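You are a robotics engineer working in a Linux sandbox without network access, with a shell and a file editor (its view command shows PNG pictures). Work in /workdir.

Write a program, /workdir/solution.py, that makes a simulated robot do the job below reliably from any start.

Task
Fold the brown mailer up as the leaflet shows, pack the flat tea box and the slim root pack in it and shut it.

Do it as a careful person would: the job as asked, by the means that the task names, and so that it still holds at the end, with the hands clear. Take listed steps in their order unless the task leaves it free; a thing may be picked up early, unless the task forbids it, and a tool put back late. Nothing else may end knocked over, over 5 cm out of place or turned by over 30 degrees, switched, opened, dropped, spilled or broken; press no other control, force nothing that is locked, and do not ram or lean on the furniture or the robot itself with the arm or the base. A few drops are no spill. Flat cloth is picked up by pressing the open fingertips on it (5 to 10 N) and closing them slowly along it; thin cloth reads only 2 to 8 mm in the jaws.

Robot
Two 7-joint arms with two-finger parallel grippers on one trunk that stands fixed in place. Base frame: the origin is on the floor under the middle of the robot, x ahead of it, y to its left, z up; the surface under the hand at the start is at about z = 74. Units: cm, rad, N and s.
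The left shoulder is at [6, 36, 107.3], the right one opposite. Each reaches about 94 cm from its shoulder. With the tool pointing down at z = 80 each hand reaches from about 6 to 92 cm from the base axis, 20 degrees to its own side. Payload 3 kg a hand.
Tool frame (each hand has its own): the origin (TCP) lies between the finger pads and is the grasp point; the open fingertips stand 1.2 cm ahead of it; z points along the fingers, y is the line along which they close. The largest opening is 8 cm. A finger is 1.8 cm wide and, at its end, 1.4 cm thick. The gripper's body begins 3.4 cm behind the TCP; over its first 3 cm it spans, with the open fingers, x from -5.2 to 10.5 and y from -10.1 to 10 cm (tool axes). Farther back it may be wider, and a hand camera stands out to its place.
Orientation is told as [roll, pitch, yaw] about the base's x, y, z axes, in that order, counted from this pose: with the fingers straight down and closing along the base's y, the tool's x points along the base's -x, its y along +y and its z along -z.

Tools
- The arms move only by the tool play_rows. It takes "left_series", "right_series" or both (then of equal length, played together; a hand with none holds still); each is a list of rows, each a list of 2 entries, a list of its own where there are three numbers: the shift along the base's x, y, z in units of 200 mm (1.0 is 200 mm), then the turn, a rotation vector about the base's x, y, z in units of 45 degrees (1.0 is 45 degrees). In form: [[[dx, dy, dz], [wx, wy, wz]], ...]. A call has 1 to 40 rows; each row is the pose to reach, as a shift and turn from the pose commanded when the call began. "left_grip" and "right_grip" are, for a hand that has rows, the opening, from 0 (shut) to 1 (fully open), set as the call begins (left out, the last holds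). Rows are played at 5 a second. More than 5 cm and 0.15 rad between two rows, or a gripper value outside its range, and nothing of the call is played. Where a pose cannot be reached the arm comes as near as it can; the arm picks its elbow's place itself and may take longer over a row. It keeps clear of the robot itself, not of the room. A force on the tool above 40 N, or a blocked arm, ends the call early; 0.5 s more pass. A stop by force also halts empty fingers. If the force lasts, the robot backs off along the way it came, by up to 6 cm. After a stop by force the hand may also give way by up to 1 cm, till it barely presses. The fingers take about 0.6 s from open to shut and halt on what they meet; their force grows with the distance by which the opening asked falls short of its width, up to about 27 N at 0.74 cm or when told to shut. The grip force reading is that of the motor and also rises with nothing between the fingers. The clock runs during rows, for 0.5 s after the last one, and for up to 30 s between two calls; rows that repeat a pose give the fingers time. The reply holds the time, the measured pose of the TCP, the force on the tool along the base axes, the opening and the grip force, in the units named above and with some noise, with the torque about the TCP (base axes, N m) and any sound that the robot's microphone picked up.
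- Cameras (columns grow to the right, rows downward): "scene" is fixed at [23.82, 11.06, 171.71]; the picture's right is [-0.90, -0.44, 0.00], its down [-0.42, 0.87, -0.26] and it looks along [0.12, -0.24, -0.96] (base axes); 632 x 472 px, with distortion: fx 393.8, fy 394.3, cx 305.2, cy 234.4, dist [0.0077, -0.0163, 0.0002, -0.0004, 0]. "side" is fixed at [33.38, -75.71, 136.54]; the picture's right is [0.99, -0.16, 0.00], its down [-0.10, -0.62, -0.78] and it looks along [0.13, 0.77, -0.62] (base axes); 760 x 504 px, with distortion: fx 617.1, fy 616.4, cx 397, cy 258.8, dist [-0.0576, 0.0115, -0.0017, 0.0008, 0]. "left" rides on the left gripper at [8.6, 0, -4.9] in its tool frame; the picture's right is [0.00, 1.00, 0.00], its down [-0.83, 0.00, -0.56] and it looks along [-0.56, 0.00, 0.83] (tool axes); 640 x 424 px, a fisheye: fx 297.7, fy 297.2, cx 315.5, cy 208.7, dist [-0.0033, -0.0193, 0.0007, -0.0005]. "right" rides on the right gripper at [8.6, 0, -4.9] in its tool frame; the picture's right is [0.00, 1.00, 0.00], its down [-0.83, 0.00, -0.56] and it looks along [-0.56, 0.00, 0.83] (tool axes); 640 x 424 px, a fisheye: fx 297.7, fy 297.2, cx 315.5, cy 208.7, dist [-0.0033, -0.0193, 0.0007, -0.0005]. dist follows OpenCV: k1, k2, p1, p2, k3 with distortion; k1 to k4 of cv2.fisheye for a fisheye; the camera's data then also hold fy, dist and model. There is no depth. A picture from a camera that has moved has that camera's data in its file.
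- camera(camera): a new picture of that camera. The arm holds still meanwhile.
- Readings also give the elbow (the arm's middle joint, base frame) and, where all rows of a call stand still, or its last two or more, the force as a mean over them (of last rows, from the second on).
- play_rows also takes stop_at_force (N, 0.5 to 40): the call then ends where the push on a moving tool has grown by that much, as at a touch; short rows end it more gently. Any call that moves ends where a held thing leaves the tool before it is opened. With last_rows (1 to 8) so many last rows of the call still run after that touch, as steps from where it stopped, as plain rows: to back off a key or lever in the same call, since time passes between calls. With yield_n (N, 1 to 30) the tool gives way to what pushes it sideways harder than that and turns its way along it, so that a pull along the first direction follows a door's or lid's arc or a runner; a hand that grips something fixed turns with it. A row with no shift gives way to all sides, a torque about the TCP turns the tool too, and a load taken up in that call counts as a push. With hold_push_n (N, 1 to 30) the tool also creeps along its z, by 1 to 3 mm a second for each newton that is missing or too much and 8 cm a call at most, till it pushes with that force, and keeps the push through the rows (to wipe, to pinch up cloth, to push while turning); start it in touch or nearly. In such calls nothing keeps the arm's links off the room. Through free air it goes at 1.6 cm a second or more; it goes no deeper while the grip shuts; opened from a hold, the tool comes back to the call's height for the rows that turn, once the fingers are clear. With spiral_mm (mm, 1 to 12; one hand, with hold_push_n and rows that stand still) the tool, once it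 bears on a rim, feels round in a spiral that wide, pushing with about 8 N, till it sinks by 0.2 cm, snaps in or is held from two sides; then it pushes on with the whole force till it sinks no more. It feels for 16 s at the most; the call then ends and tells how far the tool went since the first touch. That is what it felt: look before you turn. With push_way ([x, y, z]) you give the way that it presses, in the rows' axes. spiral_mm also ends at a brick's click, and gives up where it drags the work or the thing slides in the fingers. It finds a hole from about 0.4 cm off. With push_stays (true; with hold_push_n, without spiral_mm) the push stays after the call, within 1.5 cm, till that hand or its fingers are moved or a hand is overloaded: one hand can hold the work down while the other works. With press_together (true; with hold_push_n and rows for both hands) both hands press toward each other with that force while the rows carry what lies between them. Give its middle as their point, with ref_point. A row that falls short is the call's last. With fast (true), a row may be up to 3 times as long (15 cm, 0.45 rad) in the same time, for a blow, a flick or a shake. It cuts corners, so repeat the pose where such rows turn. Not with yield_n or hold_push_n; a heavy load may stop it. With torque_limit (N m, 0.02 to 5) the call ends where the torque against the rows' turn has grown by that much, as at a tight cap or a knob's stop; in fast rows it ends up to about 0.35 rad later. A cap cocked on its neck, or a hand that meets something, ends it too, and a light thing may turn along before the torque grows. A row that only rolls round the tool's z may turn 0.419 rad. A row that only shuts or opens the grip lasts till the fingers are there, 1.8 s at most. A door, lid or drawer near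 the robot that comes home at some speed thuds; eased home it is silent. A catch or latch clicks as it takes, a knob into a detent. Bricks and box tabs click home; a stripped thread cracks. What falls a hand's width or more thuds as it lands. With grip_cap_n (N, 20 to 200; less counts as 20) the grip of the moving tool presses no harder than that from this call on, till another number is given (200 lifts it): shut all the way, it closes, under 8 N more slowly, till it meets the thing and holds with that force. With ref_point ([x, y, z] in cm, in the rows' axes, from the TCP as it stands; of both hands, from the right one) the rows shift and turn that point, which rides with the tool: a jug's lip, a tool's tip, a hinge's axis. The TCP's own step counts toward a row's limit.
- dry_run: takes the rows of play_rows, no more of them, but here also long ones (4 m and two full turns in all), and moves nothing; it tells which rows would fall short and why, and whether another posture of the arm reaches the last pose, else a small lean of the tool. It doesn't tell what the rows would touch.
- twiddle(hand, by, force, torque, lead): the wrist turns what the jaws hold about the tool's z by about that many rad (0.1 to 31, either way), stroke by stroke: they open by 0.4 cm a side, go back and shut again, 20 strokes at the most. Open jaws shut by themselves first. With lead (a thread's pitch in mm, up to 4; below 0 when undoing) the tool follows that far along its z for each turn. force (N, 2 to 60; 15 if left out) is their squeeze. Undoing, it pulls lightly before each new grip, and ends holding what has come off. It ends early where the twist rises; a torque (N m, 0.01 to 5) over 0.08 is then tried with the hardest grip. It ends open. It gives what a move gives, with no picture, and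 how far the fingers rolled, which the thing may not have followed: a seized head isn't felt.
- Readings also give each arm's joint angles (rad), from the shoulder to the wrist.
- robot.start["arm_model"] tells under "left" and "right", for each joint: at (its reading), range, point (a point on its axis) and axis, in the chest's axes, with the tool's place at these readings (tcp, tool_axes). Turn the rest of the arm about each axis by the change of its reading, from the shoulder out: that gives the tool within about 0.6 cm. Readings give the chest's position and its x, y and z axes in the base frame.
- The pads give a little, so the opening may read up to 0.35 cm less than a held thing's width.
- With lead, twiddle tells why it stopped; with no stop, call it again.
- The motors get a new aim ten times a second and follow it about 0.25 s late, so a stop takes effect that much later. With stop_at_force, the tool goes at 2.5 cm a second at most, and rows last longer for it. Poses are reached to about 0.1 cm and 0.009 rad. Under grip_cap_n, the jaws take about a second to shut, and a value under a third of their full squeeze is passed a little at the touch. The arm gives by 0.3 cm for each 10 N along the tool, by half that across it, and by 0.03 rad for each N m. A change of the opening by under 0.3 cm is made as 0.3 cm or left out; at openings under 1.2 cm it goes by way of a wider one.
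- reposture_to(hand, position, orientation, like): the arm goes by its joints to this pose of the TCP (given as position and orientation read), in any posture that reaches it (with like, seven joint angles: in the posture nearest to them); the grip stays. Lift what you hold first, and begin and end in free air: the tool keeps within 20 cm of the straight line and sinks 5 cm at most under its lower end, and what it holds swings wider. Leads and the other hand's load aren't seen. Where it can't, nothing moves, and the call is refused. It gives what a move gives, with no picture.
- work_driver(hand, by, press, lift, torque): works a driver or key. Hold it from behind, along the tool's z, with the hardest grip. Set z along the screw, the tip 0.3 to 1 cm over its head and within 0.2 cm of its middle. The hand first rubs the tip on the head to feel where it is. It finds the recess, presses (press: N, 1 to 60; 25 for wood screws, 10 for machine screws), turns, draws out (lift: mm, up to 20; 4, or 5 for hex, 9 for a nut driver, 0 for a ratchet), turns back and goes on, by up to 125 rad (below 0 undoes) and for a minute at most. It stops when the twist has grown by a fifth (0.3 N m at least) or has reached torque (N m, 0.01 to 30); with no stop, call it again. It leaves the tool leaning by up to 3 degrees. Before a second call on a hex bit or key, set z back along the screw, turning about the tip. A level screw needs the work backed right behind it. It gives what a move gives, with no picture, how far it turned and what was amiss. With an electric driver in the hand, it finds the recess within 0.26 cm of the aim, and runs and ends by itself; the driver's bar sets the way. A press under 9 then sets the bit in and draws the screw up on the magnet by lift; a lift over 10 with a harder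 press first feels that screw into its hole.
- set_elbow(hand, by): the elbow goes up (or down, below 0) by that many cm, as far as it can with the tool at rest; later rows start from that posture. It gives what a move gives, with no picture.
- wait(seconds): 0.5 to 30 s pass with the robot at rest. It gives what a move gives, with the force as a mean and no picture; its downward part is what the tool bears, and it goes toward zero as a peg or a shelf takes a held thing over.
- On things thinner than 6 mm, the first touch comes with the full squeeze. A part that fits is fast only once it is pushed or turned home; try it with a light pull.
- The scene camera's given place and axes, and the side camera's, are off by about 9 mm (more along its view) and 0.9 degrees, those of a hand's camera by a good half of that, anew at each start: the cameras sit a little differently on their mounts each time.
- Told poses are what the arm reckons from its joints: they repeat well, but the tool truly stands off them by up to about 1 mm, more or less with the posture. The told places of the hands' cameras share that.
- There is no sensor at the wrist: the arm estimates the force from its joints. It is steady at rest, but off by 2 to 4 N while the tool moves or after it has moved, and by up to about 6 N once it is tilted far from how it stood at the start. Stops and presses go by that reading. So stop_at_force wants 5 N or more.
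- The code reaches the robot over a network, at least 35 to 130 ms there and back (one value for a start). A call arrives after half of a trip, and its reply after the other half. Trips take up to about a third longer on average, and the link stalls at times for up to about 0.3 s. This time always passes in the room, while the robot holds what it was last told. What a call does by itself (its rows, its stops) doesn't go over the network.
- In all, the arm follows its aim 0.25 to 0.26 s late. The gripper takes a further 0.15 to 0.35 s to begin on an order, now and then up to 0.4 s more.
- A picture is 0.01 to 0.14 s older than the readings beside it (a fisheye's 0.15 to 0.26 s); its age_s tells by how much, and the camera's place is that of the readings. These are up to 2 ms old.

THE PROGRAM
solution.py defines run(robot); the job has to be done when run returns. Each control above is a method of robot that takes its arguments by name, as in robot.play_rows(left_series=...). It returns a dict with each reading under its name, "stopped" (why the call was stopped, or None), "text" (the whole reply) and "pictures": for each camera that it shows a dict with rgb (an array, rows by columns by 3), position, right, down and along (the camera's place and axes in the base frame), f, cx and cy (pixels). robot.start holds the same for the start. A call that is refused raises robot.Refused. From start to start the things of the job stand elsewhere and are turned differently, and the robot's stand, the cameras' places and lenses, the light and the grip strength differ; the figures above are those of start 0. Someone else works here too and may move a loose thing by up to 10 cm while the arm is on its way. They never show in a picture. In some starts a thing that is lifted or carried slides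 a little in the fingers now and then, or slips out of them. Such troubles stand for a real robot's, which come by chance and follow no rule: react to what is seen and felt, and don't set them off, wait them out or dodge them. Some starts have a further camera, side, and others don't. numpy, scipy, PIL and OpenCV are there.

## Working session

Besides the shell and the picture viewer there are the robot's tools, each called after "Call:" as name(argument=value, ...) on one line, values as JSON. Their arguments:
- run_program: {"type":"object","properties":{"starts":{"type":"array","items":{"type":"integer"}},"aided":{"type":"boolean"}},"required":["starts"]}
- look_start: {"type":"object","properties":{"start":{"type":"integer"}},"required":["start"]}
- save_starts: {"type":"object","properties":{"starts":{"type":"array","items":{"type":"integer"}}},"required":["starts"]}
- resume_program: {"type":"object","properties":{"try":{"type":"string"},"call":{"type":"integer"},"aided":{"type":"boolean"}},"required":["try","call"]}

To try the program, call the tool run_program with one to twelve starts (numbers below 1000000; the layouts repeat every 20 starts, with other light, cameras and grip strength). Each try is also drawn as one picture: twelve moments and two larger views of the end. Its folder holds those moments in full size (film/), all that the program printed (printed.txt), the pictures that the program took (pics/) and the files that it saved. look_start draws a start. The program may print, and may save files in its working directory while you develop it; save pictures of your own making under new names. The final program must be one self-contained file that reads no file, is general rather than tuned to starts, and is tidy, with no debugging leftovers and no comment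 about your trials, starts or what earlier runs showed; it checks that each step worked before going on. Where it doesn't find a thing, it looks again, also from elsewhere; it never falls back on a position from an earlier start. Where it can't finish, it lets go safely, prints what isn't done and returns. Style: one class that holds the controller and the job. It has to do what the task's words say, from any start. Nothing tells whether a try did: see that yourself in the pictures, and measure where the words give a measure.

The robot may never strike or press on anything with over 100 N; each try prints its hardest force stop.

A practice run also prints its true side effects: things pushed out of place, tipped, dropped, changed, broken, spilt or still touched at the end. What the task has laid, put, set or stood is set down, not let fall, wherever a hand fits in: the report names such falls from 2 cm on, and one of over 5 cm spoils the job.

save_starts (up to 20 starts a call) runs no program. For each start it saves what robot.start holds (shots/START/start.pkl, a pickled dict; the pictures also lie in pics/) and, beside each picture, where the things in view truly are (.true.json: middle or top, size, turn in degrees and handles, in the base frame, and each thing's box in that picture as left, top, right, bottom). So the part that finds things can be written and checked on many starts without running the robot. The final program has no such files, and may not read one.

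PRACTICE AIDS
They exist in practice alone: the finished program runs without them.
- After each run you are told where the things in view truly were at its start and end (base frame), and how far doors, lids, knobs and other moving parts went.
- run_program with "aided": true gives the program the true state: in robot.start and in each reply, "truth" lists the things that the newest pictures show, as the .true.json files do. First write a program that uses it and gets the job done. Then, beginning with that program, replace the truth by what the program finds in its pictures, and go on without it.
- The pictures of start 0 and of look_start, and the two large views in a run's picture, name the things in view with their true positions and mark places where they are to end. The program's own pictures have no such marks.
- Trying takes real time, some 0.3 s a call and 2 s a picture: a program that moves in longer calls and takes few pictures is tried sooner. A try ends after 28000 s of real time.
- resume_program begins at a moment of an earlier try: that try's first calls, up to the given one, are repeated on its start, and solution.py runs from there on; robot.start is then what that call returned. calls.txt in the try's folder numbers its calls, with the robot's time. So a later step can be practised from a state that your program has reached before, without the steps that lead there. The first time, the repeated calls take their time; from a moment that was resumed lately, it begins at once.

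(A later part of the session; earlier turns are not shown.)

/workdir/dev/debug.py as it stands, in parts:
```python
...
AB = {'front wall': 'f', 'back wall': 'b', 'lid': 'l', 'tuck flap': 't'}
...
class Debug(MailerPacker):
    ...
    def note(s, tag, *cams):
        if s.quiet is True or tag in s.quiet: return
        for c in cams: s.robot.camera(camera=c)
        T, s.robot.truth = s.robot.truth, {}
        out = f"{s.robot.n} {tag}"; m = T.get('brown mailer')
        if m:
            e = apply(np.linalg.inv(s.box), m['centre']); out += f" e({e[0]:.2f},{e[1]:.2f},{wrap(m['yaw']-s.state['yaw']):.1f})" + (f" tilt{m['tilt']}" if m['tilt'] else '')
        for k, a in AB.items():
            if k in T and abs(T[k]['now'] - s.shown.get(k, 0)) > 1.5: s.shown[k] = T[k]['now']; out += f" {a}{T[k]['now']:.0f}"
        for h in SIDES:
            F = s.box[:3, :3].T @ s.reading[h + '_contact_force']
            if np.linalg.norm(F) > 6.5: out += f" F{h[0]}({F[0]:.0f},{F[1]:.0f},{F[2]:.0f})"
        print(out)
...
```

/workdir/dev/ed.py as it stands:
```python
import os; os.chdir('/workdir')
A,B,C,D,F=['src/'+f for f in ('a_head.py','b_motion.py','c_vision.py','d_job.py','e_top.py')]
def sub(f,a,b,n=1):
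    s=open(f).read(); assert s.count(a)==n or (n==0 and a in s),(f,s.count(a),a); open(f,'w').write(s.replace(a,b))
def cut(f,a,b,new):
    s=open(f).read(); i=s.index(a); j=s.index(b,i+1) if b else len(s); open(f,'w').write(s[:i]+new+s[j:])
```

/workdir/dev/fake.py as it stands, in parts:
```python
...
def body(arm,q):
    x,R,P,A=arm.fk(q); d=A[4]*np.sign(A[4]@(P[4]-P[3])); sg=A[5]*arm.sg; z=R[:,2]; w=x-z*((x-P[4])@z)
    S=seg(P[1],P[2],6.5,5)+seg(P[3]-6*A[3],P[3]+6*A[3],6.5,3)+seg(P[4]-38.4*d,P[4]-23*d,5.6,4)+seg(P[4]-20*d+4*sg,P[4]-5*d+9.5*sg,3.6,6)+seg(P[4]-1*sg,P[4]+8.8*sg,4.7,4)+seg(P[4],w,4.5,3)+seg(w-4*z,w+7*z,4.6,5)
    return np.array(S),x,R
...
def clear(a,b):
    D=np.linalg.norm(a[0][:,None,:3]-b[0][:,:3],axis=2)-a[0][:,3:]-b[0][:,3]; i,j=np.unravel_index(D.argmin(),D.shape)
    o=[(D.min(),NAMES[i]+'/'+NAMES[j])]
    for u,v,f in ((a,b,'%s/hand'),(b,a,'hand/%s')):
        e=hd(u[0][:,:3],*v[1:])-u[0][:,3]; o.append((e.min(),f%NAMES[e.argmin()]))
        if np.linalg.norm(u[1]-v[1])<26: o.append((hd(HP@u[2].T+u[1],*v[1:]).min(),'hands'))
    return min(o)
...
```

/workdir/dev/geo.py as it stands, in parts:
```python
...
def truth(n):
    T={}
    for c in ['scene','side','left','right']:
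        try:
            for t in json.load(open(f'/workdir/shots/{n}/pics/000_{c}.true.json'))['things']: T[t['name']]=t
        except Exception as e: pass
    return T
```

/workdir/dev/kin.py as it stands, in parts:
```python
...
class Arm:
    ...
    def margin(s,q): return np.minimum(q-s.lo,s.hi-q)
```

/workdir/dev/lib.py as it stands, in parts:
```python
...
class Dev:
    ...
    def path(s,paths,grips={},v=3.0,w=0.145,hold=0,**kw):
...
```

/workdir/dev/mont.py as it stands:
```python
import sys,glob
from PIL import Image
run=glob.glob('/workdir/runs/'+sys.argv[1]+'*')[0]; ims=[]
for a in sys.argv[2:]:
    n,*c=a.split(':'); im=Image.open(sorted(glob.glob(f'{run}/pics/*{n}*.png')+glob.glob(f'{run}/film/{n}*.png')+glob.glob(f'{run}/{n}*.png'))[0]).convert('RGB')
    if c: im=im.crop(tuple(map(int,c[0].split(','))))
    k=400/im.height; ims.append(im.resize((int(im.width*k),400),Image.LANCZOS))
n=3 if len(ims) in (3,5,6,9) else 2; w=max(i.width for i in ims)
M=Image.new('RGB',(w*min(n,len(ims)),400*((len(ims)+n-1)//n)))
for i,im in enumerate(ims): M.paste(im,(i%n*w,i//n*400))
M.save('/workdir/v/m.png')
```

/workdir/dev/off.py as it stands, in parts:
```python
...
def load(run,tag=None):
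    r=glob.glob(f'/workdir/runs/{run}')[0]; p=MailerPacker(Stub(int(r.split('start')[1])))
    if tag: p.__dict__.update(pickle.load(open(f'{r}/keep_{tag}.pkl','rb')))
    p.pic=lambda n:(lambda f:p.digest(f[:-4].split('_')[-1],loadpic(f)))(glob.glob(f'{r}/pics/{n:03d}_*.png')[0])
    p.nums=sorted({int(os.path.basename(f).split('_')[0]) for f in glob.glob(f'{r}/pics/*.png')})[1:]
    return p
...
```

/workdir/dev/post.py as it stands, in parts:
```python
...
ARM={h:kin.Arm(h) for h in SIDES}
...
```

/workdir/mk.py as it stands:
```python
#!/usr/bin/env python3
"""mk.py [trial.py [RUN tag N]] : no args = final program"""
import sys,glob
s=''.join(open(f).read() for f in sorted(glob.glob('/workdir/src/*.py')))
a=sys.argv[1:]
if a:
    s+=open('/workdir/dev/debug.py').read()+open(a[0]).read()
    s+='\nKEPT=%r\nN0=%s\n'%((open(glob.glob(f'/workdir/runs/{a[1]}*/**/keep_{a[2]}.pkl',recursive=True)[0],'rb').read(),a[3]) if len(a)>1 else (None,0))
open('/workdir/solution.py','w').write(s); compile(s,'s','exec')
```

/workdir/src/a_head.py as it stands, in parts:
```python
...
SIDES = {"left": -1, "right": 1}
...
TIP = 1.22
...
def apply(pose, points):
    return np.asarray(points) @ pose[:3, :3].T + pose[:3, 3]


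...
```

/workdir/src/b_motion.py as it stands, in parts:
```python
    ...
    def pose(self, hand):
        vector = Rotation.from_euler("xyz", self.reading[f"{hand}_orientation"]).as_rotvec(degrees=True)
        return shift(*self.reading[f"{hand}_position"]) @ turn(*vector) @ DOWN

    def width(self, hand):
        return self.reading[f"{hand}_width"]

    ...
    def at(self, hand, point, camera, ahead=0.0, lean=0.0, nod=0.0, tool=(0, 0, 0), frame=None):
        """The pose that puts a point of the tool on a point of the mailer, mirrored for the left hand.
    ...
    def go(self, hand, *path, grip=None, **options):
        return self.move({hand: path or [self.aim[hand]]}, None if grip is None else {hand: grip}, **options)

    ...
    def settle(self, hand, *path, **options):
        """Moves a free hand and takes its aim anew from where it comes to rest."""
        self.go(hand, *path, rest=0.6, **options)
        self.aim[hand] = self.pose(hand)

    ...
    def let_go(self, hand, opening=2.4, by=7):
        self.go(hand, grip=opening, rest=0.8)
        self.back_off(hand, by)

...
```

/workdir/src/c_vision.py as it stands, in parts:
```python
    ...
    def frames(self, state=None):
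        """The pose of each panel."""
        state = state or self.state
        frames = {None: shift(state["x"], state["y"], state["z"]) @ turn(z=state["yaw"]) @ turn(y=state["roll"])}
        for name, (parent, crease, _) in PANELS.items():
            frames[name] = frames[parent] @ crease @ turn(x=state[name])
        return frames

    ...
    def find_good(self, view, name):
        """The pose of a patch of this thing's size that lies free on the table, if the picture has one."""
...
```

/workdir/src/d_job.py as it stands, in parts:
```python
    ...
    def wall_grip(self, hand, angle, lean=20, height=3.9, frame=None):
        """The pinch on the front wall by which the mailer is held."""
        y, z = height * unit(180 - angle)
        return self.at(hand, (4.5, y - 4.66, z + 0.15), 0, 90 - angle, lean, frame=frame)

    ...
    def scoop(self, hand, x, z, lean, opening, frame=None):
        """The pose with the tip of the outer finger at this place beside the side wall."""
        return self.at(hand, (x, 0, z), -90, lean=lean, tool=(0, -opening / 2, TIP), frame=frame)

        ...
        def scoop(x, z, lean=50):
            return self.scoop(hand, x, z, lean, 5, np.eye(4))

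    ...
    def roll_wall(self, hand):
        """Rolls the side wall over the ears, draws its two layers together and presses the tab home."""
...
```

```bash
cd /workdir && grep -n "def roll(" -A16 dev/ops.py | cut -c1-200; for r in 043 044; do tail -14 runs/$r*/printed.txt | cut -c1-170; echo; done; python3 - <<'E'
import pickle,numpy as np
L=pickle.load(open(f'runs/051_start7/log.pkl','rb'))
for l in L:
    if 135<=l['n']<=143: print(l['n'],l['left_position'],l['left_width'],l['left_grasp_force'],l['left_contact_force'])
E
```

```text
49:    def roll(s,side,rep):
50-        d=s.d; h='right' if side>0 else 'left'; g=4
51-        U=lambda x,z,l,g=g:s.outer(x,z,l,g,side)
52-        d.path({h:[U(23,12,25),U(24,3.2,30)]},{h:g}); rep('start')
53-        d.path({h:[U(19,3.2,33),U(14,4.2,38),U(11.5,4.6,38),U(9.5,4.6,38),U(8.25,3.8,38)]},v=1,hold=1); rep('over')
54-        d.path({h:[U(8.1,3.2,16),U(8.1,2.2,6)]},v=.5,hold=1); rep('down')
55-        d.path({h:[U(8.05,2,0,2.2)]},{h:2.2},hold=1); rep('g2')
56-        for g in (1.6,1.15):
57-            d.path({h:[U(8.03,2,0,g)]},{h:g},hold=3); rep(g); print(d.s[h+'_width'])
58-        for z in (1.5,1.3,1.1):
59-            d.path({h:[U(8.03,z,0,1.15)]},hold=1); rep(z)
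60-        d.go(h,grip=3.5,hold=3); d.go(h,d=V(0,0,8)); rep('done')
61-    def ears(s,side,rep):
62-        d=s.d; h='right' if side>0 else 'left'
63-        for w in (-1,1):
64-            ear=lambda e:s.ear(e,w,side)
65-            p,R=ear(0); p=p+d.M@V(0,w*1.6,0); q=p+d.M@V(3*side,0,0)
   GAP -0.2
1.3 259.7 [89.7, 87.6, 75.8, 88.3, 86.2] [ 3. -2. 20.] [ 0.  -0.1  0.1]
   GAP -0.2
1.1 261.0 [89.9, 85.7, 78.4, 88.3, 86.2] [ 4. -2. 25.] [ 0.  -0.1  0.1]
   GAP 0.0
1.7 262.7 [89.0, 85.7, 79.6, 88.2, 86.4] [ 1. -4. 25.] [ 0.  -0.1  0.1]
1.92
   GAP 0.2
   >> 264.6 ['heard: click', 'stopped in row 4 (right hand): the held thing left the tool; the commanded pose is now the measured one']
1.3 264.6 [89.5, 86.5, 92.8, 88.2, 87.2] [-0.  1.  0.] [-0.1 -0.   0.1]
1.3
0.9 266.3 [89.5, 89.3, 91.2, 88.2, 87.3] [-2. -2.  9.] [0.  0.  0.2]
0.94
done 270.1 [89.5, 88.7, 90.6, 88.2, 87.4] [ 1. -0.  1.] [0.  0.  0.1]

   >> 347.7 ['stopped in row 4 (left hand): the held thing left the tool; the commanded pose is now the measured one']
1.6 347.7 [89, 76, 95, 89, 89] [-1.  0. -0.] [0.1 0.  0.1]
1.56
   >> 348.8 ['stopped in row 3 (left hand): the held thing left the tool; the commanded pose is now the measured one']
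1.15 348.8 [90, 77, 103, 89, 89] [ 2. -0.  1.] [0.1 0.  0.2]
0.96
   >> 350.3 ['left hand out of reach, approached as far as the arm can: row 1 (row 1: the arm would meet the other arm; shor']
1.5 350.3 [90, 79, 100, 89, 89] [0. 0. 0.] [0.1 0.  0.2]
1.3 351.5 [90, 80, 99, 89, 89] [ 0. -0.  1.] [0.1 0.  0.2]
1.1 352.6 [90, 80, 99, 89, 89] [ 1. -1.  0.] [0.1 0.  0.2]
   >> 354.6 ['heard: click']
   >> 355.4 ['left hand out of reach, approached as far as the arm can: row 1 (row 1: the arm would meet the other arm; shor']
   short left 7.04
done 355.4 [90, 80, 99, 89, 89] [-0.  0. -1.] [0.1 0.  0.2]

135 [41.08, 6.39, 77.64] 4.02 0.7 [1.6, 1.9, 2.7]
137 [41.07, 7.16, 77.22] 2.24 0.8 [0.6, 3.7, 4.0]
138 [41.07, 7.33, 77.29] 1.78 5.6 [2.2, -0.8, 4.2]
139 [41.03, 7.64, 77.3] 1.05 4.0 [1.1, -0.7, 0.9]
141 [41.16, 7.63, 76.78] 1.05 3.5 [-3.3, 2.7, 13.8]
143 [41.16, 7.64, 76.8] 3.54 0.0 [0.8, -0.1, 1.2]
```

```bash
cd /workdir && cat > dev/gaps.py <<'E'
import sys,glob; sys.path.insert(0,'/workdir/dev')
from post import *
np.set_printoptions(precision=2,suppress=True,linewidth=200)
L=pickle.load(open(glob.glob(f'/workdir/runs/{sys.argv[1]}*')[0]+'/log.pkl','rb')); a,b=map(int,sys.argv[2:4])
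for l in L:
    if a<=l['n']<=b:
        q={h:np.array(l[h+'_joint angles']) for h in SIDES}; c=clear(*[body(ARM[h],q[h]) for h in SIDES]); m={h:ARM[h].margin(q[h]) for h in SIDES}
        if b-a<12 or c[0]<1 or min(v.min() for v in m.values())<.05: print(l['n'],f'{c[0]:.1f}',c[1],*[f"{h[0]} j{m[h].argmin()+1} {m[h].min():.2f} {l[h+'_position']} {l[h+'_contact_force']}" for h in SIDES])
E
python3 dev/gaps.py 051_start18 40 44; python3 dev/gaps.py 051_start7 42 44; python3 dev/mont.py 051_start18 11_ 0*right 2>/dev/null; ls runs/051_start18/pics | tail -2;  python3 - <<'E'
exec(open('/workdir/dev/off.py').read())
p=load('051_start7','6'); T=truth(7)
for n in p.nums[:3]:
    for k,t in (('root pack','slim root pack'),('tea box','flat tea box')):
        P,s=p.find_good(p.pic(n),k); print(n,k,P[:2,3],round(np.degrees(np.arctan2(P[1,0],P[0,0]))),round(s,2),T[t]['centre'],T[t]['yaw']%180,T[t]['size'])
E
```

```text
40 1.4 hands l j2 0.81 [34.31, 0.18, 75.76] [-4.8, 5.4, 22.9] r j4 0.46 [18.82, 5.25, 76.42] [-1.0, 0.1, 1.3]
41 1.1 hands l j2 0.81 [34.31, 0.18, 75.76] [-5.0, 5.8, 23.7] r j3 0.47 [20.92, 5.25, 73.09] [-1.0, 0.2, 0.9]
42 1.1 hands l j2 0.81 [34.43, 0.11, 75.77] [-3.1, 4.4, 25.1] r j4 0.47 [23.37, 5.12, 77.79] [-5.0, 0.2, 0.1]
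44 1.0 hands l j2 0.82 [34.6, 0.06, 75.96] [1.3, 0.4, 4.6] r j4 0.47 [23.98, 5.08, 78.59] [-2.8, -1.9, 0.6]
42 1.0 hands l j2 0.70 [35.96, 3.67, 75.87] [-2.4, 3.8, 25.1] r j4 0.69 [24.85, 8.52, 77.75] [-4.3, 2.5, 0.5]
44 1.1 hands l j2 0.70 [35.97, 3.66, 75.87] [-2.0, 3.4, 25.1] r j4 0.74 [30.54, 8.5, 77.55] [-5.0, 2.3, 7.8]
055_right.json
055_right.png
7 root pack [42.25 33.25] 45 0.93 [42.1, 33.3, 74.8] 44.0 [12.0, 4.6, 1.7]
7 tea box [41.5  32.75] 42 0.76 [38.8, -24.9, 74.8] 5.0 [10.0, 5.0, 1.7]
8 root pack [42.25 33.5 ] 45 0.95 [42.1, 33.3, 74.8] 44.0 [12.0, 4.6, 1.7]
8 tea box [42.75 34.  ] 42 0.78 [38.8, -24.9, 74.8] 5.0 [10.0, 5.0, 1.7]
9 root pack [57.75 -6.  ] 69 0.64 [42.1, 33.3, 74.8] 44.0 [12.0, 4.6, 1.7]
9 tea box [58.25 -4.75] 69 0.66 [38.8, -24.9, 74.8] 5.0 [10.0, 5.0, 1.7]
```

```bash
cd /workdir && python3 -c "
from PIL import Image
im=Image.open('runs/051_start18/film.png'); im.crop((0,600,1280,1000)).save('v/m.png')"
```

```text
(no output)
```

View /workdir/v/m.png

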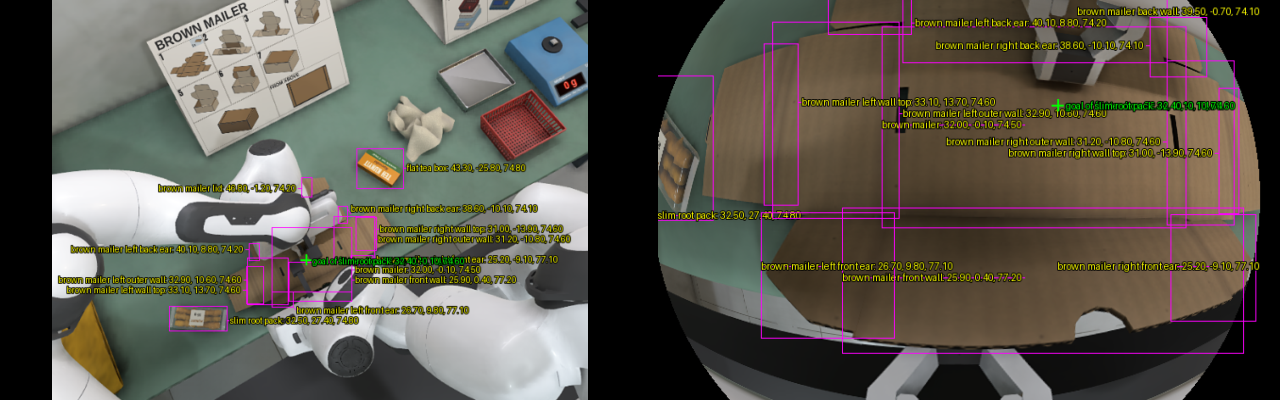

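```bash
cd /workdir && python3 - <<'E'
import pickle,numpy as np
L=pickle.load(open(f'runs/051_start7/log.pkl','rb'))
for l in L:
    if 208<=l['n']<=214 or 225<=l['n']<=227: print(l['n'],l['t'],l['left_position'],l['left_orientation'],l['left_width'],l['left_grasp_force'],l['left_contact_force'])
E
ls runs/051_start7/pics | grep png | tail -19 | tr '\n' ' '; grep -v KEEP runs/051_start7/printed.txt | head -7
```

```text
208 420.0 [42.21, 33.39, 86.0] [0.002, 0.005, -2.356] 7.97 0.1 [0.8, -0.5, 0.6]
210 422.1 [42.27, 33.55, 79.07] [0.002, -0.002, -2.356] 7.97 0.1 [1.1, 1.0, -0.5]
211 423.3 [42.34, 33.45, 76.87] [0.033, 0.002, -2.356] 7.91 0.0 [-2.0, 3.1, 24.4]
212 429.2 [42.38, 33.33, 77.02] [0.009, 0.0, -2.359] 0.0 14.9 [2.6, -1.8, 25.3]
213 433.1 [41.36, 0.89, 83.06] [0.005, -0.004, -1.622] 0.0 15.2 [0.4, 0.9, 0.9]
214 436.2 [41.39, 0.93, 77.96] [0.005, -0.005, -1.623] 0.0 14.9 [0.6, -0.1, 1.2]
225 453.8 [44.01, 31.98, 79.0] [0.003, 0.0, -2.41] 7.99 0.1 [0.0, 0.2, 0.7]
226 455.1 [44.05, 31.98, 75.99] [0.003, 0.0, -2.41] 7.99 0.1 [1.4, -0.1, 0.9]
227 459.2 [44.05, 32.0, 76.01] [0.003, 0.0, -2.41] 4.54 18.1 [1.7, 0.0, 0.8]
218_right.png 222_right.png 224_right.png 235_scene.png 236_left.png 237_right.png 239_scene.png 240_left.png 241_right.png 243_left.png 249_left.png 255_scene.png 256_left.png 257_right.png 259_left.png 265_left.png 272_scene.png 273_left.png 274_right.png 34 overview 0.000  e(0.04,-0.05,0.2)
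off goal [ 0.22 -0.03  0.44]
43 wedged e(0.04,0.05,0.2) f54 Fl(-4,-2,25)
45 front 28 e(0.04,0.05,0.2) f139 Lfe-9 Rfe-9 Fl(-3,-2,25) Fr(-2,-5,8)
53 overview 0.000 80 e(-0.00,-0.05,0.5) f79 Lfe-1 Rfe-1
61 offer e(-0.02,-0.18,0.4) tilt16 f52
66 creased e(0.06,-0.88,0.4) tilt35 f88 b-7 l-94 t126
```

```bash
cd /workdir && python3 dev/mont.py 051_start7 243_left 259_left
```

```text
(no output)
```

View /workdir/v/m.png

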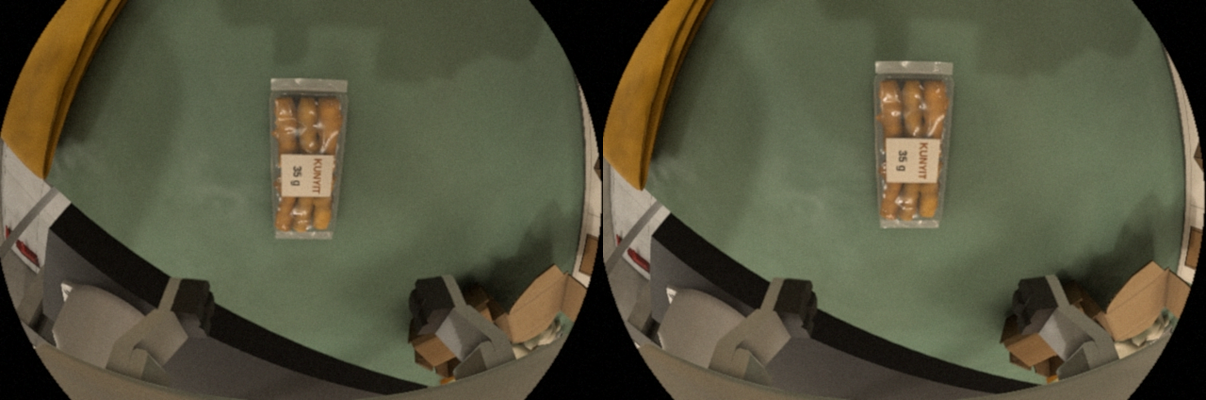

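```bash
cd /workdir && cat > dev/t3.py <<'E'
def trial(d):
    h='left'; d.aim={k:d.pose(k) for k in SIDES}; d.aim[h]=d.scoop(h,8.03,1.1,0,1.15)
    for z in (.95,.8,.65,.5):
        d.go(h,d.scoop(h,8.03,z,0,1.15),rest=.6); d.note(f'{z} {d.clicked} {d.pose(h)[2,3]:.2f} {d.width(h)}',h,'right')
    d.let_go(h,3.5,8); d.note('free',h,'right')
E
./mk.py dev/t3.py 051_start7 4 142; sed -n 141,144p runs/051_start7/calls.txt | cut -c1-80
```

```text
141 301.4 s play_rows
142 301.6 s camera
143 304.1 s play_rows
144 305.4 s play_rows
```

Call:
resume_program(try="051_start7", call=142, aided=true)

```text
start 7: the program ran to its end; ended at 314 s after 17 calls; force stops 0; side effects: parcel front is still touched; picture: runs/052_start7/film.png
truly, at the start (base frame, cm): brown mailer middle [38.2, 4.0, 74.1], turned -115.0 degrees; flat tea box middle [38.8, -24.9, 74.8], turned -175.0 degrees; brown mailer inside top [38.6, 3.9, 74.3], turned -115.0 degrees; slim root pack middle [42.1, 33.3, 74.8], turned -136.0 degrees; brown mailer right lid wing middle [48.0, -10.2, 74.1], turned to 0.0 degrees (shut 90.0, open 0.0); brown mailer tuck flap middle [58.0, -5.2, 74.1], turned to -0.0 degrees (shut 90.0, open 0.0); brown mailer left inner wall middle [45.4, 19.4, 74.1], turned to -0.0 degrees (shut 90.0, open 0.0); brown mailer lid middle [51.7, -2.2, 74.1], turned to -0.0 degrees (shut 90.0, open 0.0); brown mailer right back ear middle [40.9, -7.7, 74.1], turned to 0.0 degrees (shut 90.0, open 0.0); brown mailer left wall top middle [44.1, 16.6, 74.1], turned to -0.0 degrees (shut 90.0, open 0.0); brown mailer back wall middle [45.0, 0.9, 74.1], turned to -0.0 degrees (shut 90.0, open 0.0); brown mailer left outer wall middle [42.7, 13.7, 74.1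], turned to -0.0 degrees (shut 90.0, open 0.0); muslin middle [50.9, -36.2, 75.8], its own corners [[60.2, -37.4, 74.5], [56.0, -30.7, 74.1], [42.9, -29.8, 74.1], [47.9, -46.0, 74.1]], 23% lying open; brown mailer left back ear middle [48.9, 9.5, 74.1], turned to 0.0 degrees (shut 90.0, open 0.0); leaflet middle [74.1, 3.6, 87.3], turned -96.0 degrees; brown mailer right outer wall middle [33.7, -5.7, 74.1], turned to -0.0 degrees (shut 90.0, open 0.0)
truly, at the end (base frame, cm): brown mailer middle [41.2, 0.1, 74.1], turned -89.0 degrees; flat tea box middle [33.0, -26.9, 74.8], turned -153.0 degrees; brown mailer inside top [41.6, 0.1, 74.3], turned -89.0 degrees; slim root pack middle [42.1, 33.3, 74.8], turned -136.0 degrees; brown mailer left wall top middle [41.2, 7.6, 80.0], turned to 69.8 degrees (shut 90.0, open 0.0); brown mailer left inner wall middle [41.2, 7.2, 77.3], turned to 108.7 degrees (shut 90.0, open 0.0); brown mailer left outer wall middle [41.2, 7.9, 77.0], turned to 89.8 degrees (shut 90.0, open 0.0); brown mailer left front ear middle [38.3, 7.6, 77.0], turned to 89.4 degrees (shut 90.0, open 0.0); brown mailer left back ear middle [44.4, 7.7, 77.2], turned to 89.4 degrees (shut 90.0, open 0.0); brown mailer right back ear middle [46.6, -9.3, 76.8], turned to -0.9 degrees (shut 90.0, open 0.0); brown mailer right front ear middle [36.5, -9.4, 76.8], turned to -0.7 degrees (shut 90.0, open 0.0); brown mailer back wall middle [46.5, 0.2, 77.0], turned to 78.7 degrees (shut 90.0, open 0.0); brown mailer front wall middle [36.4, 0.1, 77.0], turned to 85.6 degrees (shut 90.0, open 0.0); brown mailer right outer wall middle [41.4, -10.6, 74.2], turned to 0.9 degrees (shut 90.0, open 0.0); brown mailer right lid wing middle [51.6, -8.5, 80.0],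 turned to 0.0 degrees (shut 90.0, open 0.0); brown mailer right wall top middle [41.4, -13.8, 74.2], turned to 1.2 degrees (shut 90.0, open 0.0)
truly, parts that move: brown mailer right lid wing turns from 90 (shut) to 0 (open) degrees: 0 at the start, 0 to 0 on the way, 0 at the end; brown mailer tuck flap turns from 90 (shut) to 0 (open) degrees: -0 at the start, -0 to 126.5 on the way, 70.1 at the end; brown mailer left inner wall turns from 90 (shut) to 0 (open) degrees: -0 at the start, -0 to 108.8 on the way, 108.7 at the end; brown mailer lid turns from 90 (shut) to 0 (open) degrees: -0 at the start, -124.2 to 0.1 on the way, -77.4 at the end; brown mailer right back ear turns from 90 (shut) to 0 (open) degrees: 0 at the start, -11 to 0 on the way, -0.9 at the end; brown mailer left wall top turns from 90 (shut) to 0 (open) degrees: -0 at the start, -3.1 to 95.2 on the way, 69.8 at the end; brown mailer back wall turns from 90 (shut) to 0 (open) degrees: -0 at the start, -6.9 to 140 on the way, 78.7 at the end; brown mailer left outer wall turns from 90 (shut) to 0 (open) degrees: -0 at the start, -0 to 90.4 on the way, 89.8 at the end
146 0.95 False 76.76 1.05 e(0.06,0.04,0.3) b79 Lfe89 Lbe89 Lo90 Lp70 Li108 Fl(-3,-4,17)
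149 0.8 False 76.76 1.05 e(0.06,0.04,0.3) Fl(-4,-3,22)
152 0.65 False 76.76 1.05 e(0.06,0.04,0.3) Fl(-5,-3,25)
155 0.5 False 76.76 1.08 e(0.06,0.04,0.3) f85 Fl(-6,-4,31)
159 free e(0.06,0.04,0.3)
```

```bash
cd /workdir && python3 - <<'E'
exec(open('/workdir/dev/ed.py').read())
sub('dev/debug.py',"        for k, a in AB.items():\n","""        for wall, key in (('back wall', 'back'), ('front wall', 'front')):
            kids = [k for k in T if k.endswith(key + ' ear')]
            if m and wall not in T and kids:
                st = {**s.state, 'x': m['centre'][0], 'y': m['centre'][1], 'yaw': m['yaw'], kids[0]: T[kids[0]]['now']}
                T[wall] = {'now': min(range(40, 110), key=lambda b: np.linalg.norm(apply(s.frames({**st, key: b})[kids[0]], [-2.75, 2.0, 0]) - T[kids[0]]['centre']))}
        for k, a in AB.items():
""")
E
cat > dev/t3.py <<'E'
def trial(d):
    h='left'; o='right'; d.aim[h]=d.pose(h)
    def finger(y, z): return d.at(h, (7.9, y, z), 0, lean=5, tool=(0, 0, TIP))
    def span(y, z, ahead): return d.at(o, (5, y, z + 0.17), 0, ahead, 27, tool=(0, 0, TIP))
    N=lambda t:d.note(t,h,o,'scene')
    d.go(h, d.at(h, (13, 2, 15), 0, lean=5), finger(4.2, 12), finger(4.2, 6.3), grip=0); N('0')
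    d.go(h, finger(4.2, 5.6), finger(2.8, 5.5), finger(1.7, 5.4), step=0.3); N('drag')
    d.go(o, d.wall_grip(o, 83)); d.let_go(o, 2, 4); d.settle(o, span(-0.5, 6.8, 3), grip=8); N('off')
    d.go(o, span(-0.5, 6.2, 3),step=.2); N('s1')
    d.go(o, span(0.3, 6.2, 3),step=.2); N('s2')
    d.go(o, span(0.3, 5.5, 1.2), step=0.2); N('s3')
    d.go(h, finger(2.2, 7), finger(2.6, 12)); N('span')
    d.go(o, rest=8); N('8s')
    d.go(o, grip=7.5, rest=1); N('7.5'); print(d.width(o),d.reading[o+'_ft_torque'])
    d.go(o, grip=7, rest=1); N('7'); print(d.width(o))
    d.roll_wall(h); N('end')
E
./mk.py dev/t3.py 051_start7 4 119; python3 -c "
import sys; sys.path.insert(0,'dev')
from geo import *
T=truth(7); print({k:v for k,v in T['brown mailer right back ear'].items() if k!='box'})"
```

```text
{'name': 'brown mailer right back ear', 'centre': [40.9, -7.7, 74.1], 'handles': [[39.9, -8.8, 74.1]], 'moves': 'turns', 'axis': [-0.91, 0.42, 0.0], 'pivot': [41.9, -5.9, 74.1], 'now': 0.0, 'shut_open': [90.0, 0.0]}
```

Call:
resume_program(try="051_start7", call=119, aided=true)

```text
start 7: the program ran to its end; ended at 326 s after 61 calls; force stops 0; side effects: parcel front is still touched; parcel lid is still touched; picture: runs/053_start7/film.png
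truly, at the start (base frame, cm): brown mailer middle [38.2, 4.0, 74.1], turned -115.0 degrees; flat tea box middle [38.8, -24.9, 74.8], turned -175.0 degrees; brown mailer inside top [38.6, 3.9, 74.3], turned -115.0 degrees; slim root pack middle [42.1, 33.3, 74.8], turned -136.0 degrees; brown mailer right lid wing middle [48.0, -10.2, 74.1], turned to 0.0 degrees (shut 90.0, open 0.0); brown mailer tuck flap middle [58.0, -5.2, 74.1], turned to -0.0 degrees (shut 90.0, open 0.0); brown mailer left inner wall middle [45.4, 19.4, 74.1], turned to -0.0 degrees (shut 90.0, open 0.0); brown mailer lid middle [51.7, -2.2, 74.1], turned to -0.0 degrees (shut 90.0, open 0.0); brown mailer right back ear middle [40.9, -7.7, 74.1], turned to 0.0 degrees (shut 90.0, open 0.0); brown mailer left wall top middle [44.1, 16.6, 74.1], turned to -0.0 degrees (shut 90.0, open 0.0); brown mailer back wall middle [45.0, 0.9, 74.1], turned to -0.0 degrees (shut 90.0, open 0.0); brown mailer left outer wall middle [42.7, 13.7, 74.1], turned to -0.0 degrees (shut 90.0, open 0.0); muslin middle [50.9, -36.2, 75.8], its own corners [[60.2, -37.4, 74.5], [56.0, -30.7, 74.1], [42.9, -29.8, 74.1], [47.9, -46.0, 74.1]], 23% lying open; brown mailer left back ear middle [48.9, 9.5, 74.1], turned to 0.0 degrees (shut 90.0, open 0.0); leaflet middle [74.1, 3.6, 87.3], turned -96.0 degrees; brown mailer right outer wall middle [33.7, -5.7, 74.1], turned to -0.0 degrees (shut 90.0, open 0.0)
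truly, at the end (base frame, cm): brown mailer middle [40.9, 0.2, 74.1], turned -89.0 degrees; flat tea box middle [33.0, -26.9, 74.8], turned -153.0 degrees; brown mailer inside top [41.3, 0.2, 74.3], turned -89.0 degrees; slim root pack middle [42.1, 33.3, 74.8], turned -136.0 degrees; brown mailer right back ear middle [45.6, -9.3, 76.8], turned to -0.9 degrees (shut 90.0, open 0.0); brown mailer left back ear middle [43.3, 7.9, 76.8], turned to 85.2 degrees (shut 90.0, open 0.0); brown mailer right front ear middle [36.5, -9.4, 76.8], turned to -0.7 degrees (shut 90.0, open 0.0); brown mailer left front ear middle [38.2, 7.7, 76.7], turned to 87.2 degrees (shut 90.0, open 0.0); brown mailer back wall middle [45.4, 0.2, 77.0], turned to 92.4 degrees (shut 90.0, open 0.0); brown mailer front wall middle [36.4, 0.1, 77.0], turned to 93.1 degrees (shut 90.0, open 0.0); brown mailer right outer wall middle [41.1, -10.5, 74.2], turned to 0.9 degrees (shut 90.0, open 0.0); brown mailer right lid wing middle [49.9, -8.4, 80.0], turned to 0.0 degrees (shut 90.0, open 0.0); brown mailer left lid wing middle [49.6, 9.1, 80.0], turned to 0.0 degrees (shut 90.0, open 0.0); brown mailer left outer wall middle [40.7, 10.7, 75.0], turned to 16.3 degrees (shut 90.0, open 0.0); brown mailer lid middle [49.8, 0.3, 80.0], turned to -90.3 degrees (shut 90.0, open 0.0); brown mailer left wall top middle [40.6, 13.8, 75.9], turned to 1.0 degrees (shut 90.0, open 0.0)
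truly, parts that move: brown mailer right lid wing turns from 90 (shut) to 0 (open) degrees: 0 at the start, 0 to 0 on the way, 0 at the end; brown mailer tuck flap turns from 90 (shut) to 0 (open) degrees: -0 at the start, -0 to 126.5 on the way, 70.1 at the end; brown mailer left inner wall turns from 90 (shut) to 0 (open) degrees: -0 at the start, -0 to 25.6 on the way, 9.4 at the end; brown mailer lid turns from 90 (shut) to 0 (open) degrees: -0 at the start, -124.2 to 0.1 on the way, -90.3 at the end; brown mailer right back ear turns from 90 (shut) to 0 (open) degrees: 0 at the start, -11 to 0 on the way, -0.9 at the end; brown mailer left wall top turns from 90 (shut) to 0 (open) degrees: -0 at the start, -3.1 to 13 on the way, 1 at the end; brown mailer back wall turns from 90 (shut) to 0 (open) degrees: -0 at the start, -6.9 to 140 on the way, 92.4 at the end; brown mailer left outer wall turns from 90 (shut) to 0 (open) degrees: -0 at the start, -0 to 88.5 on the way, 16.3 at the end
124 0 e(-0.14,-0.06,-0.7) tilt1 b68 Lfe83 Lbe75 Lo46 Li10
128 drag e(-0.04,-0.16,0.3) b89 Lbe76 Lo21
135 off e(-0.04,-0.16,0.3) f80 Fl(-1,2,7)
139 s1 e(-0.04,-0.16,0.3) Fl(-1,2,7)
143 s2 e(-0.04,-0.16,0.3) f87 Lo23 Fl(-1,3,7)
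147 s3 e(-0.04,-0.16,0.3) Fl(-1,2,7) Fr(-1,2,12)
151 span e(-0.04,-0.16,0.3) l-86 Lbe78 Fr(-1,2,12)
156 8s e(-0.04,-0.16,0.3) Lbe80 Fr(-1,2,12)
160 7.5 e(-0.04,-0.26,0.3) f92 Fr(-2,2,12)
7.53 [-0.13, -0.07, 0.15]
164 7 e(-0.04,-0.26,0.3) b92 l-89 Lo5 Fr(-1,1,12)
7.1
167 over e(-0.04,-0.26,0.3) Lbe83 Fr(-2,1,13)
169 down e(-0.04,-0.26,0.3) Lfe85 Lbe85 Lo9 Fr(-1,0,12)
173 closed False e(-0.04,-0.26,0.3) Lfe87 Lo16 Fr(-1,1,12)
175 home False e(-0.04,-0.26,0.3) Fr(-1,1,13)
180 end e(-0.04,-0.26,0.3) f93 Fr(-2,1,12)
```

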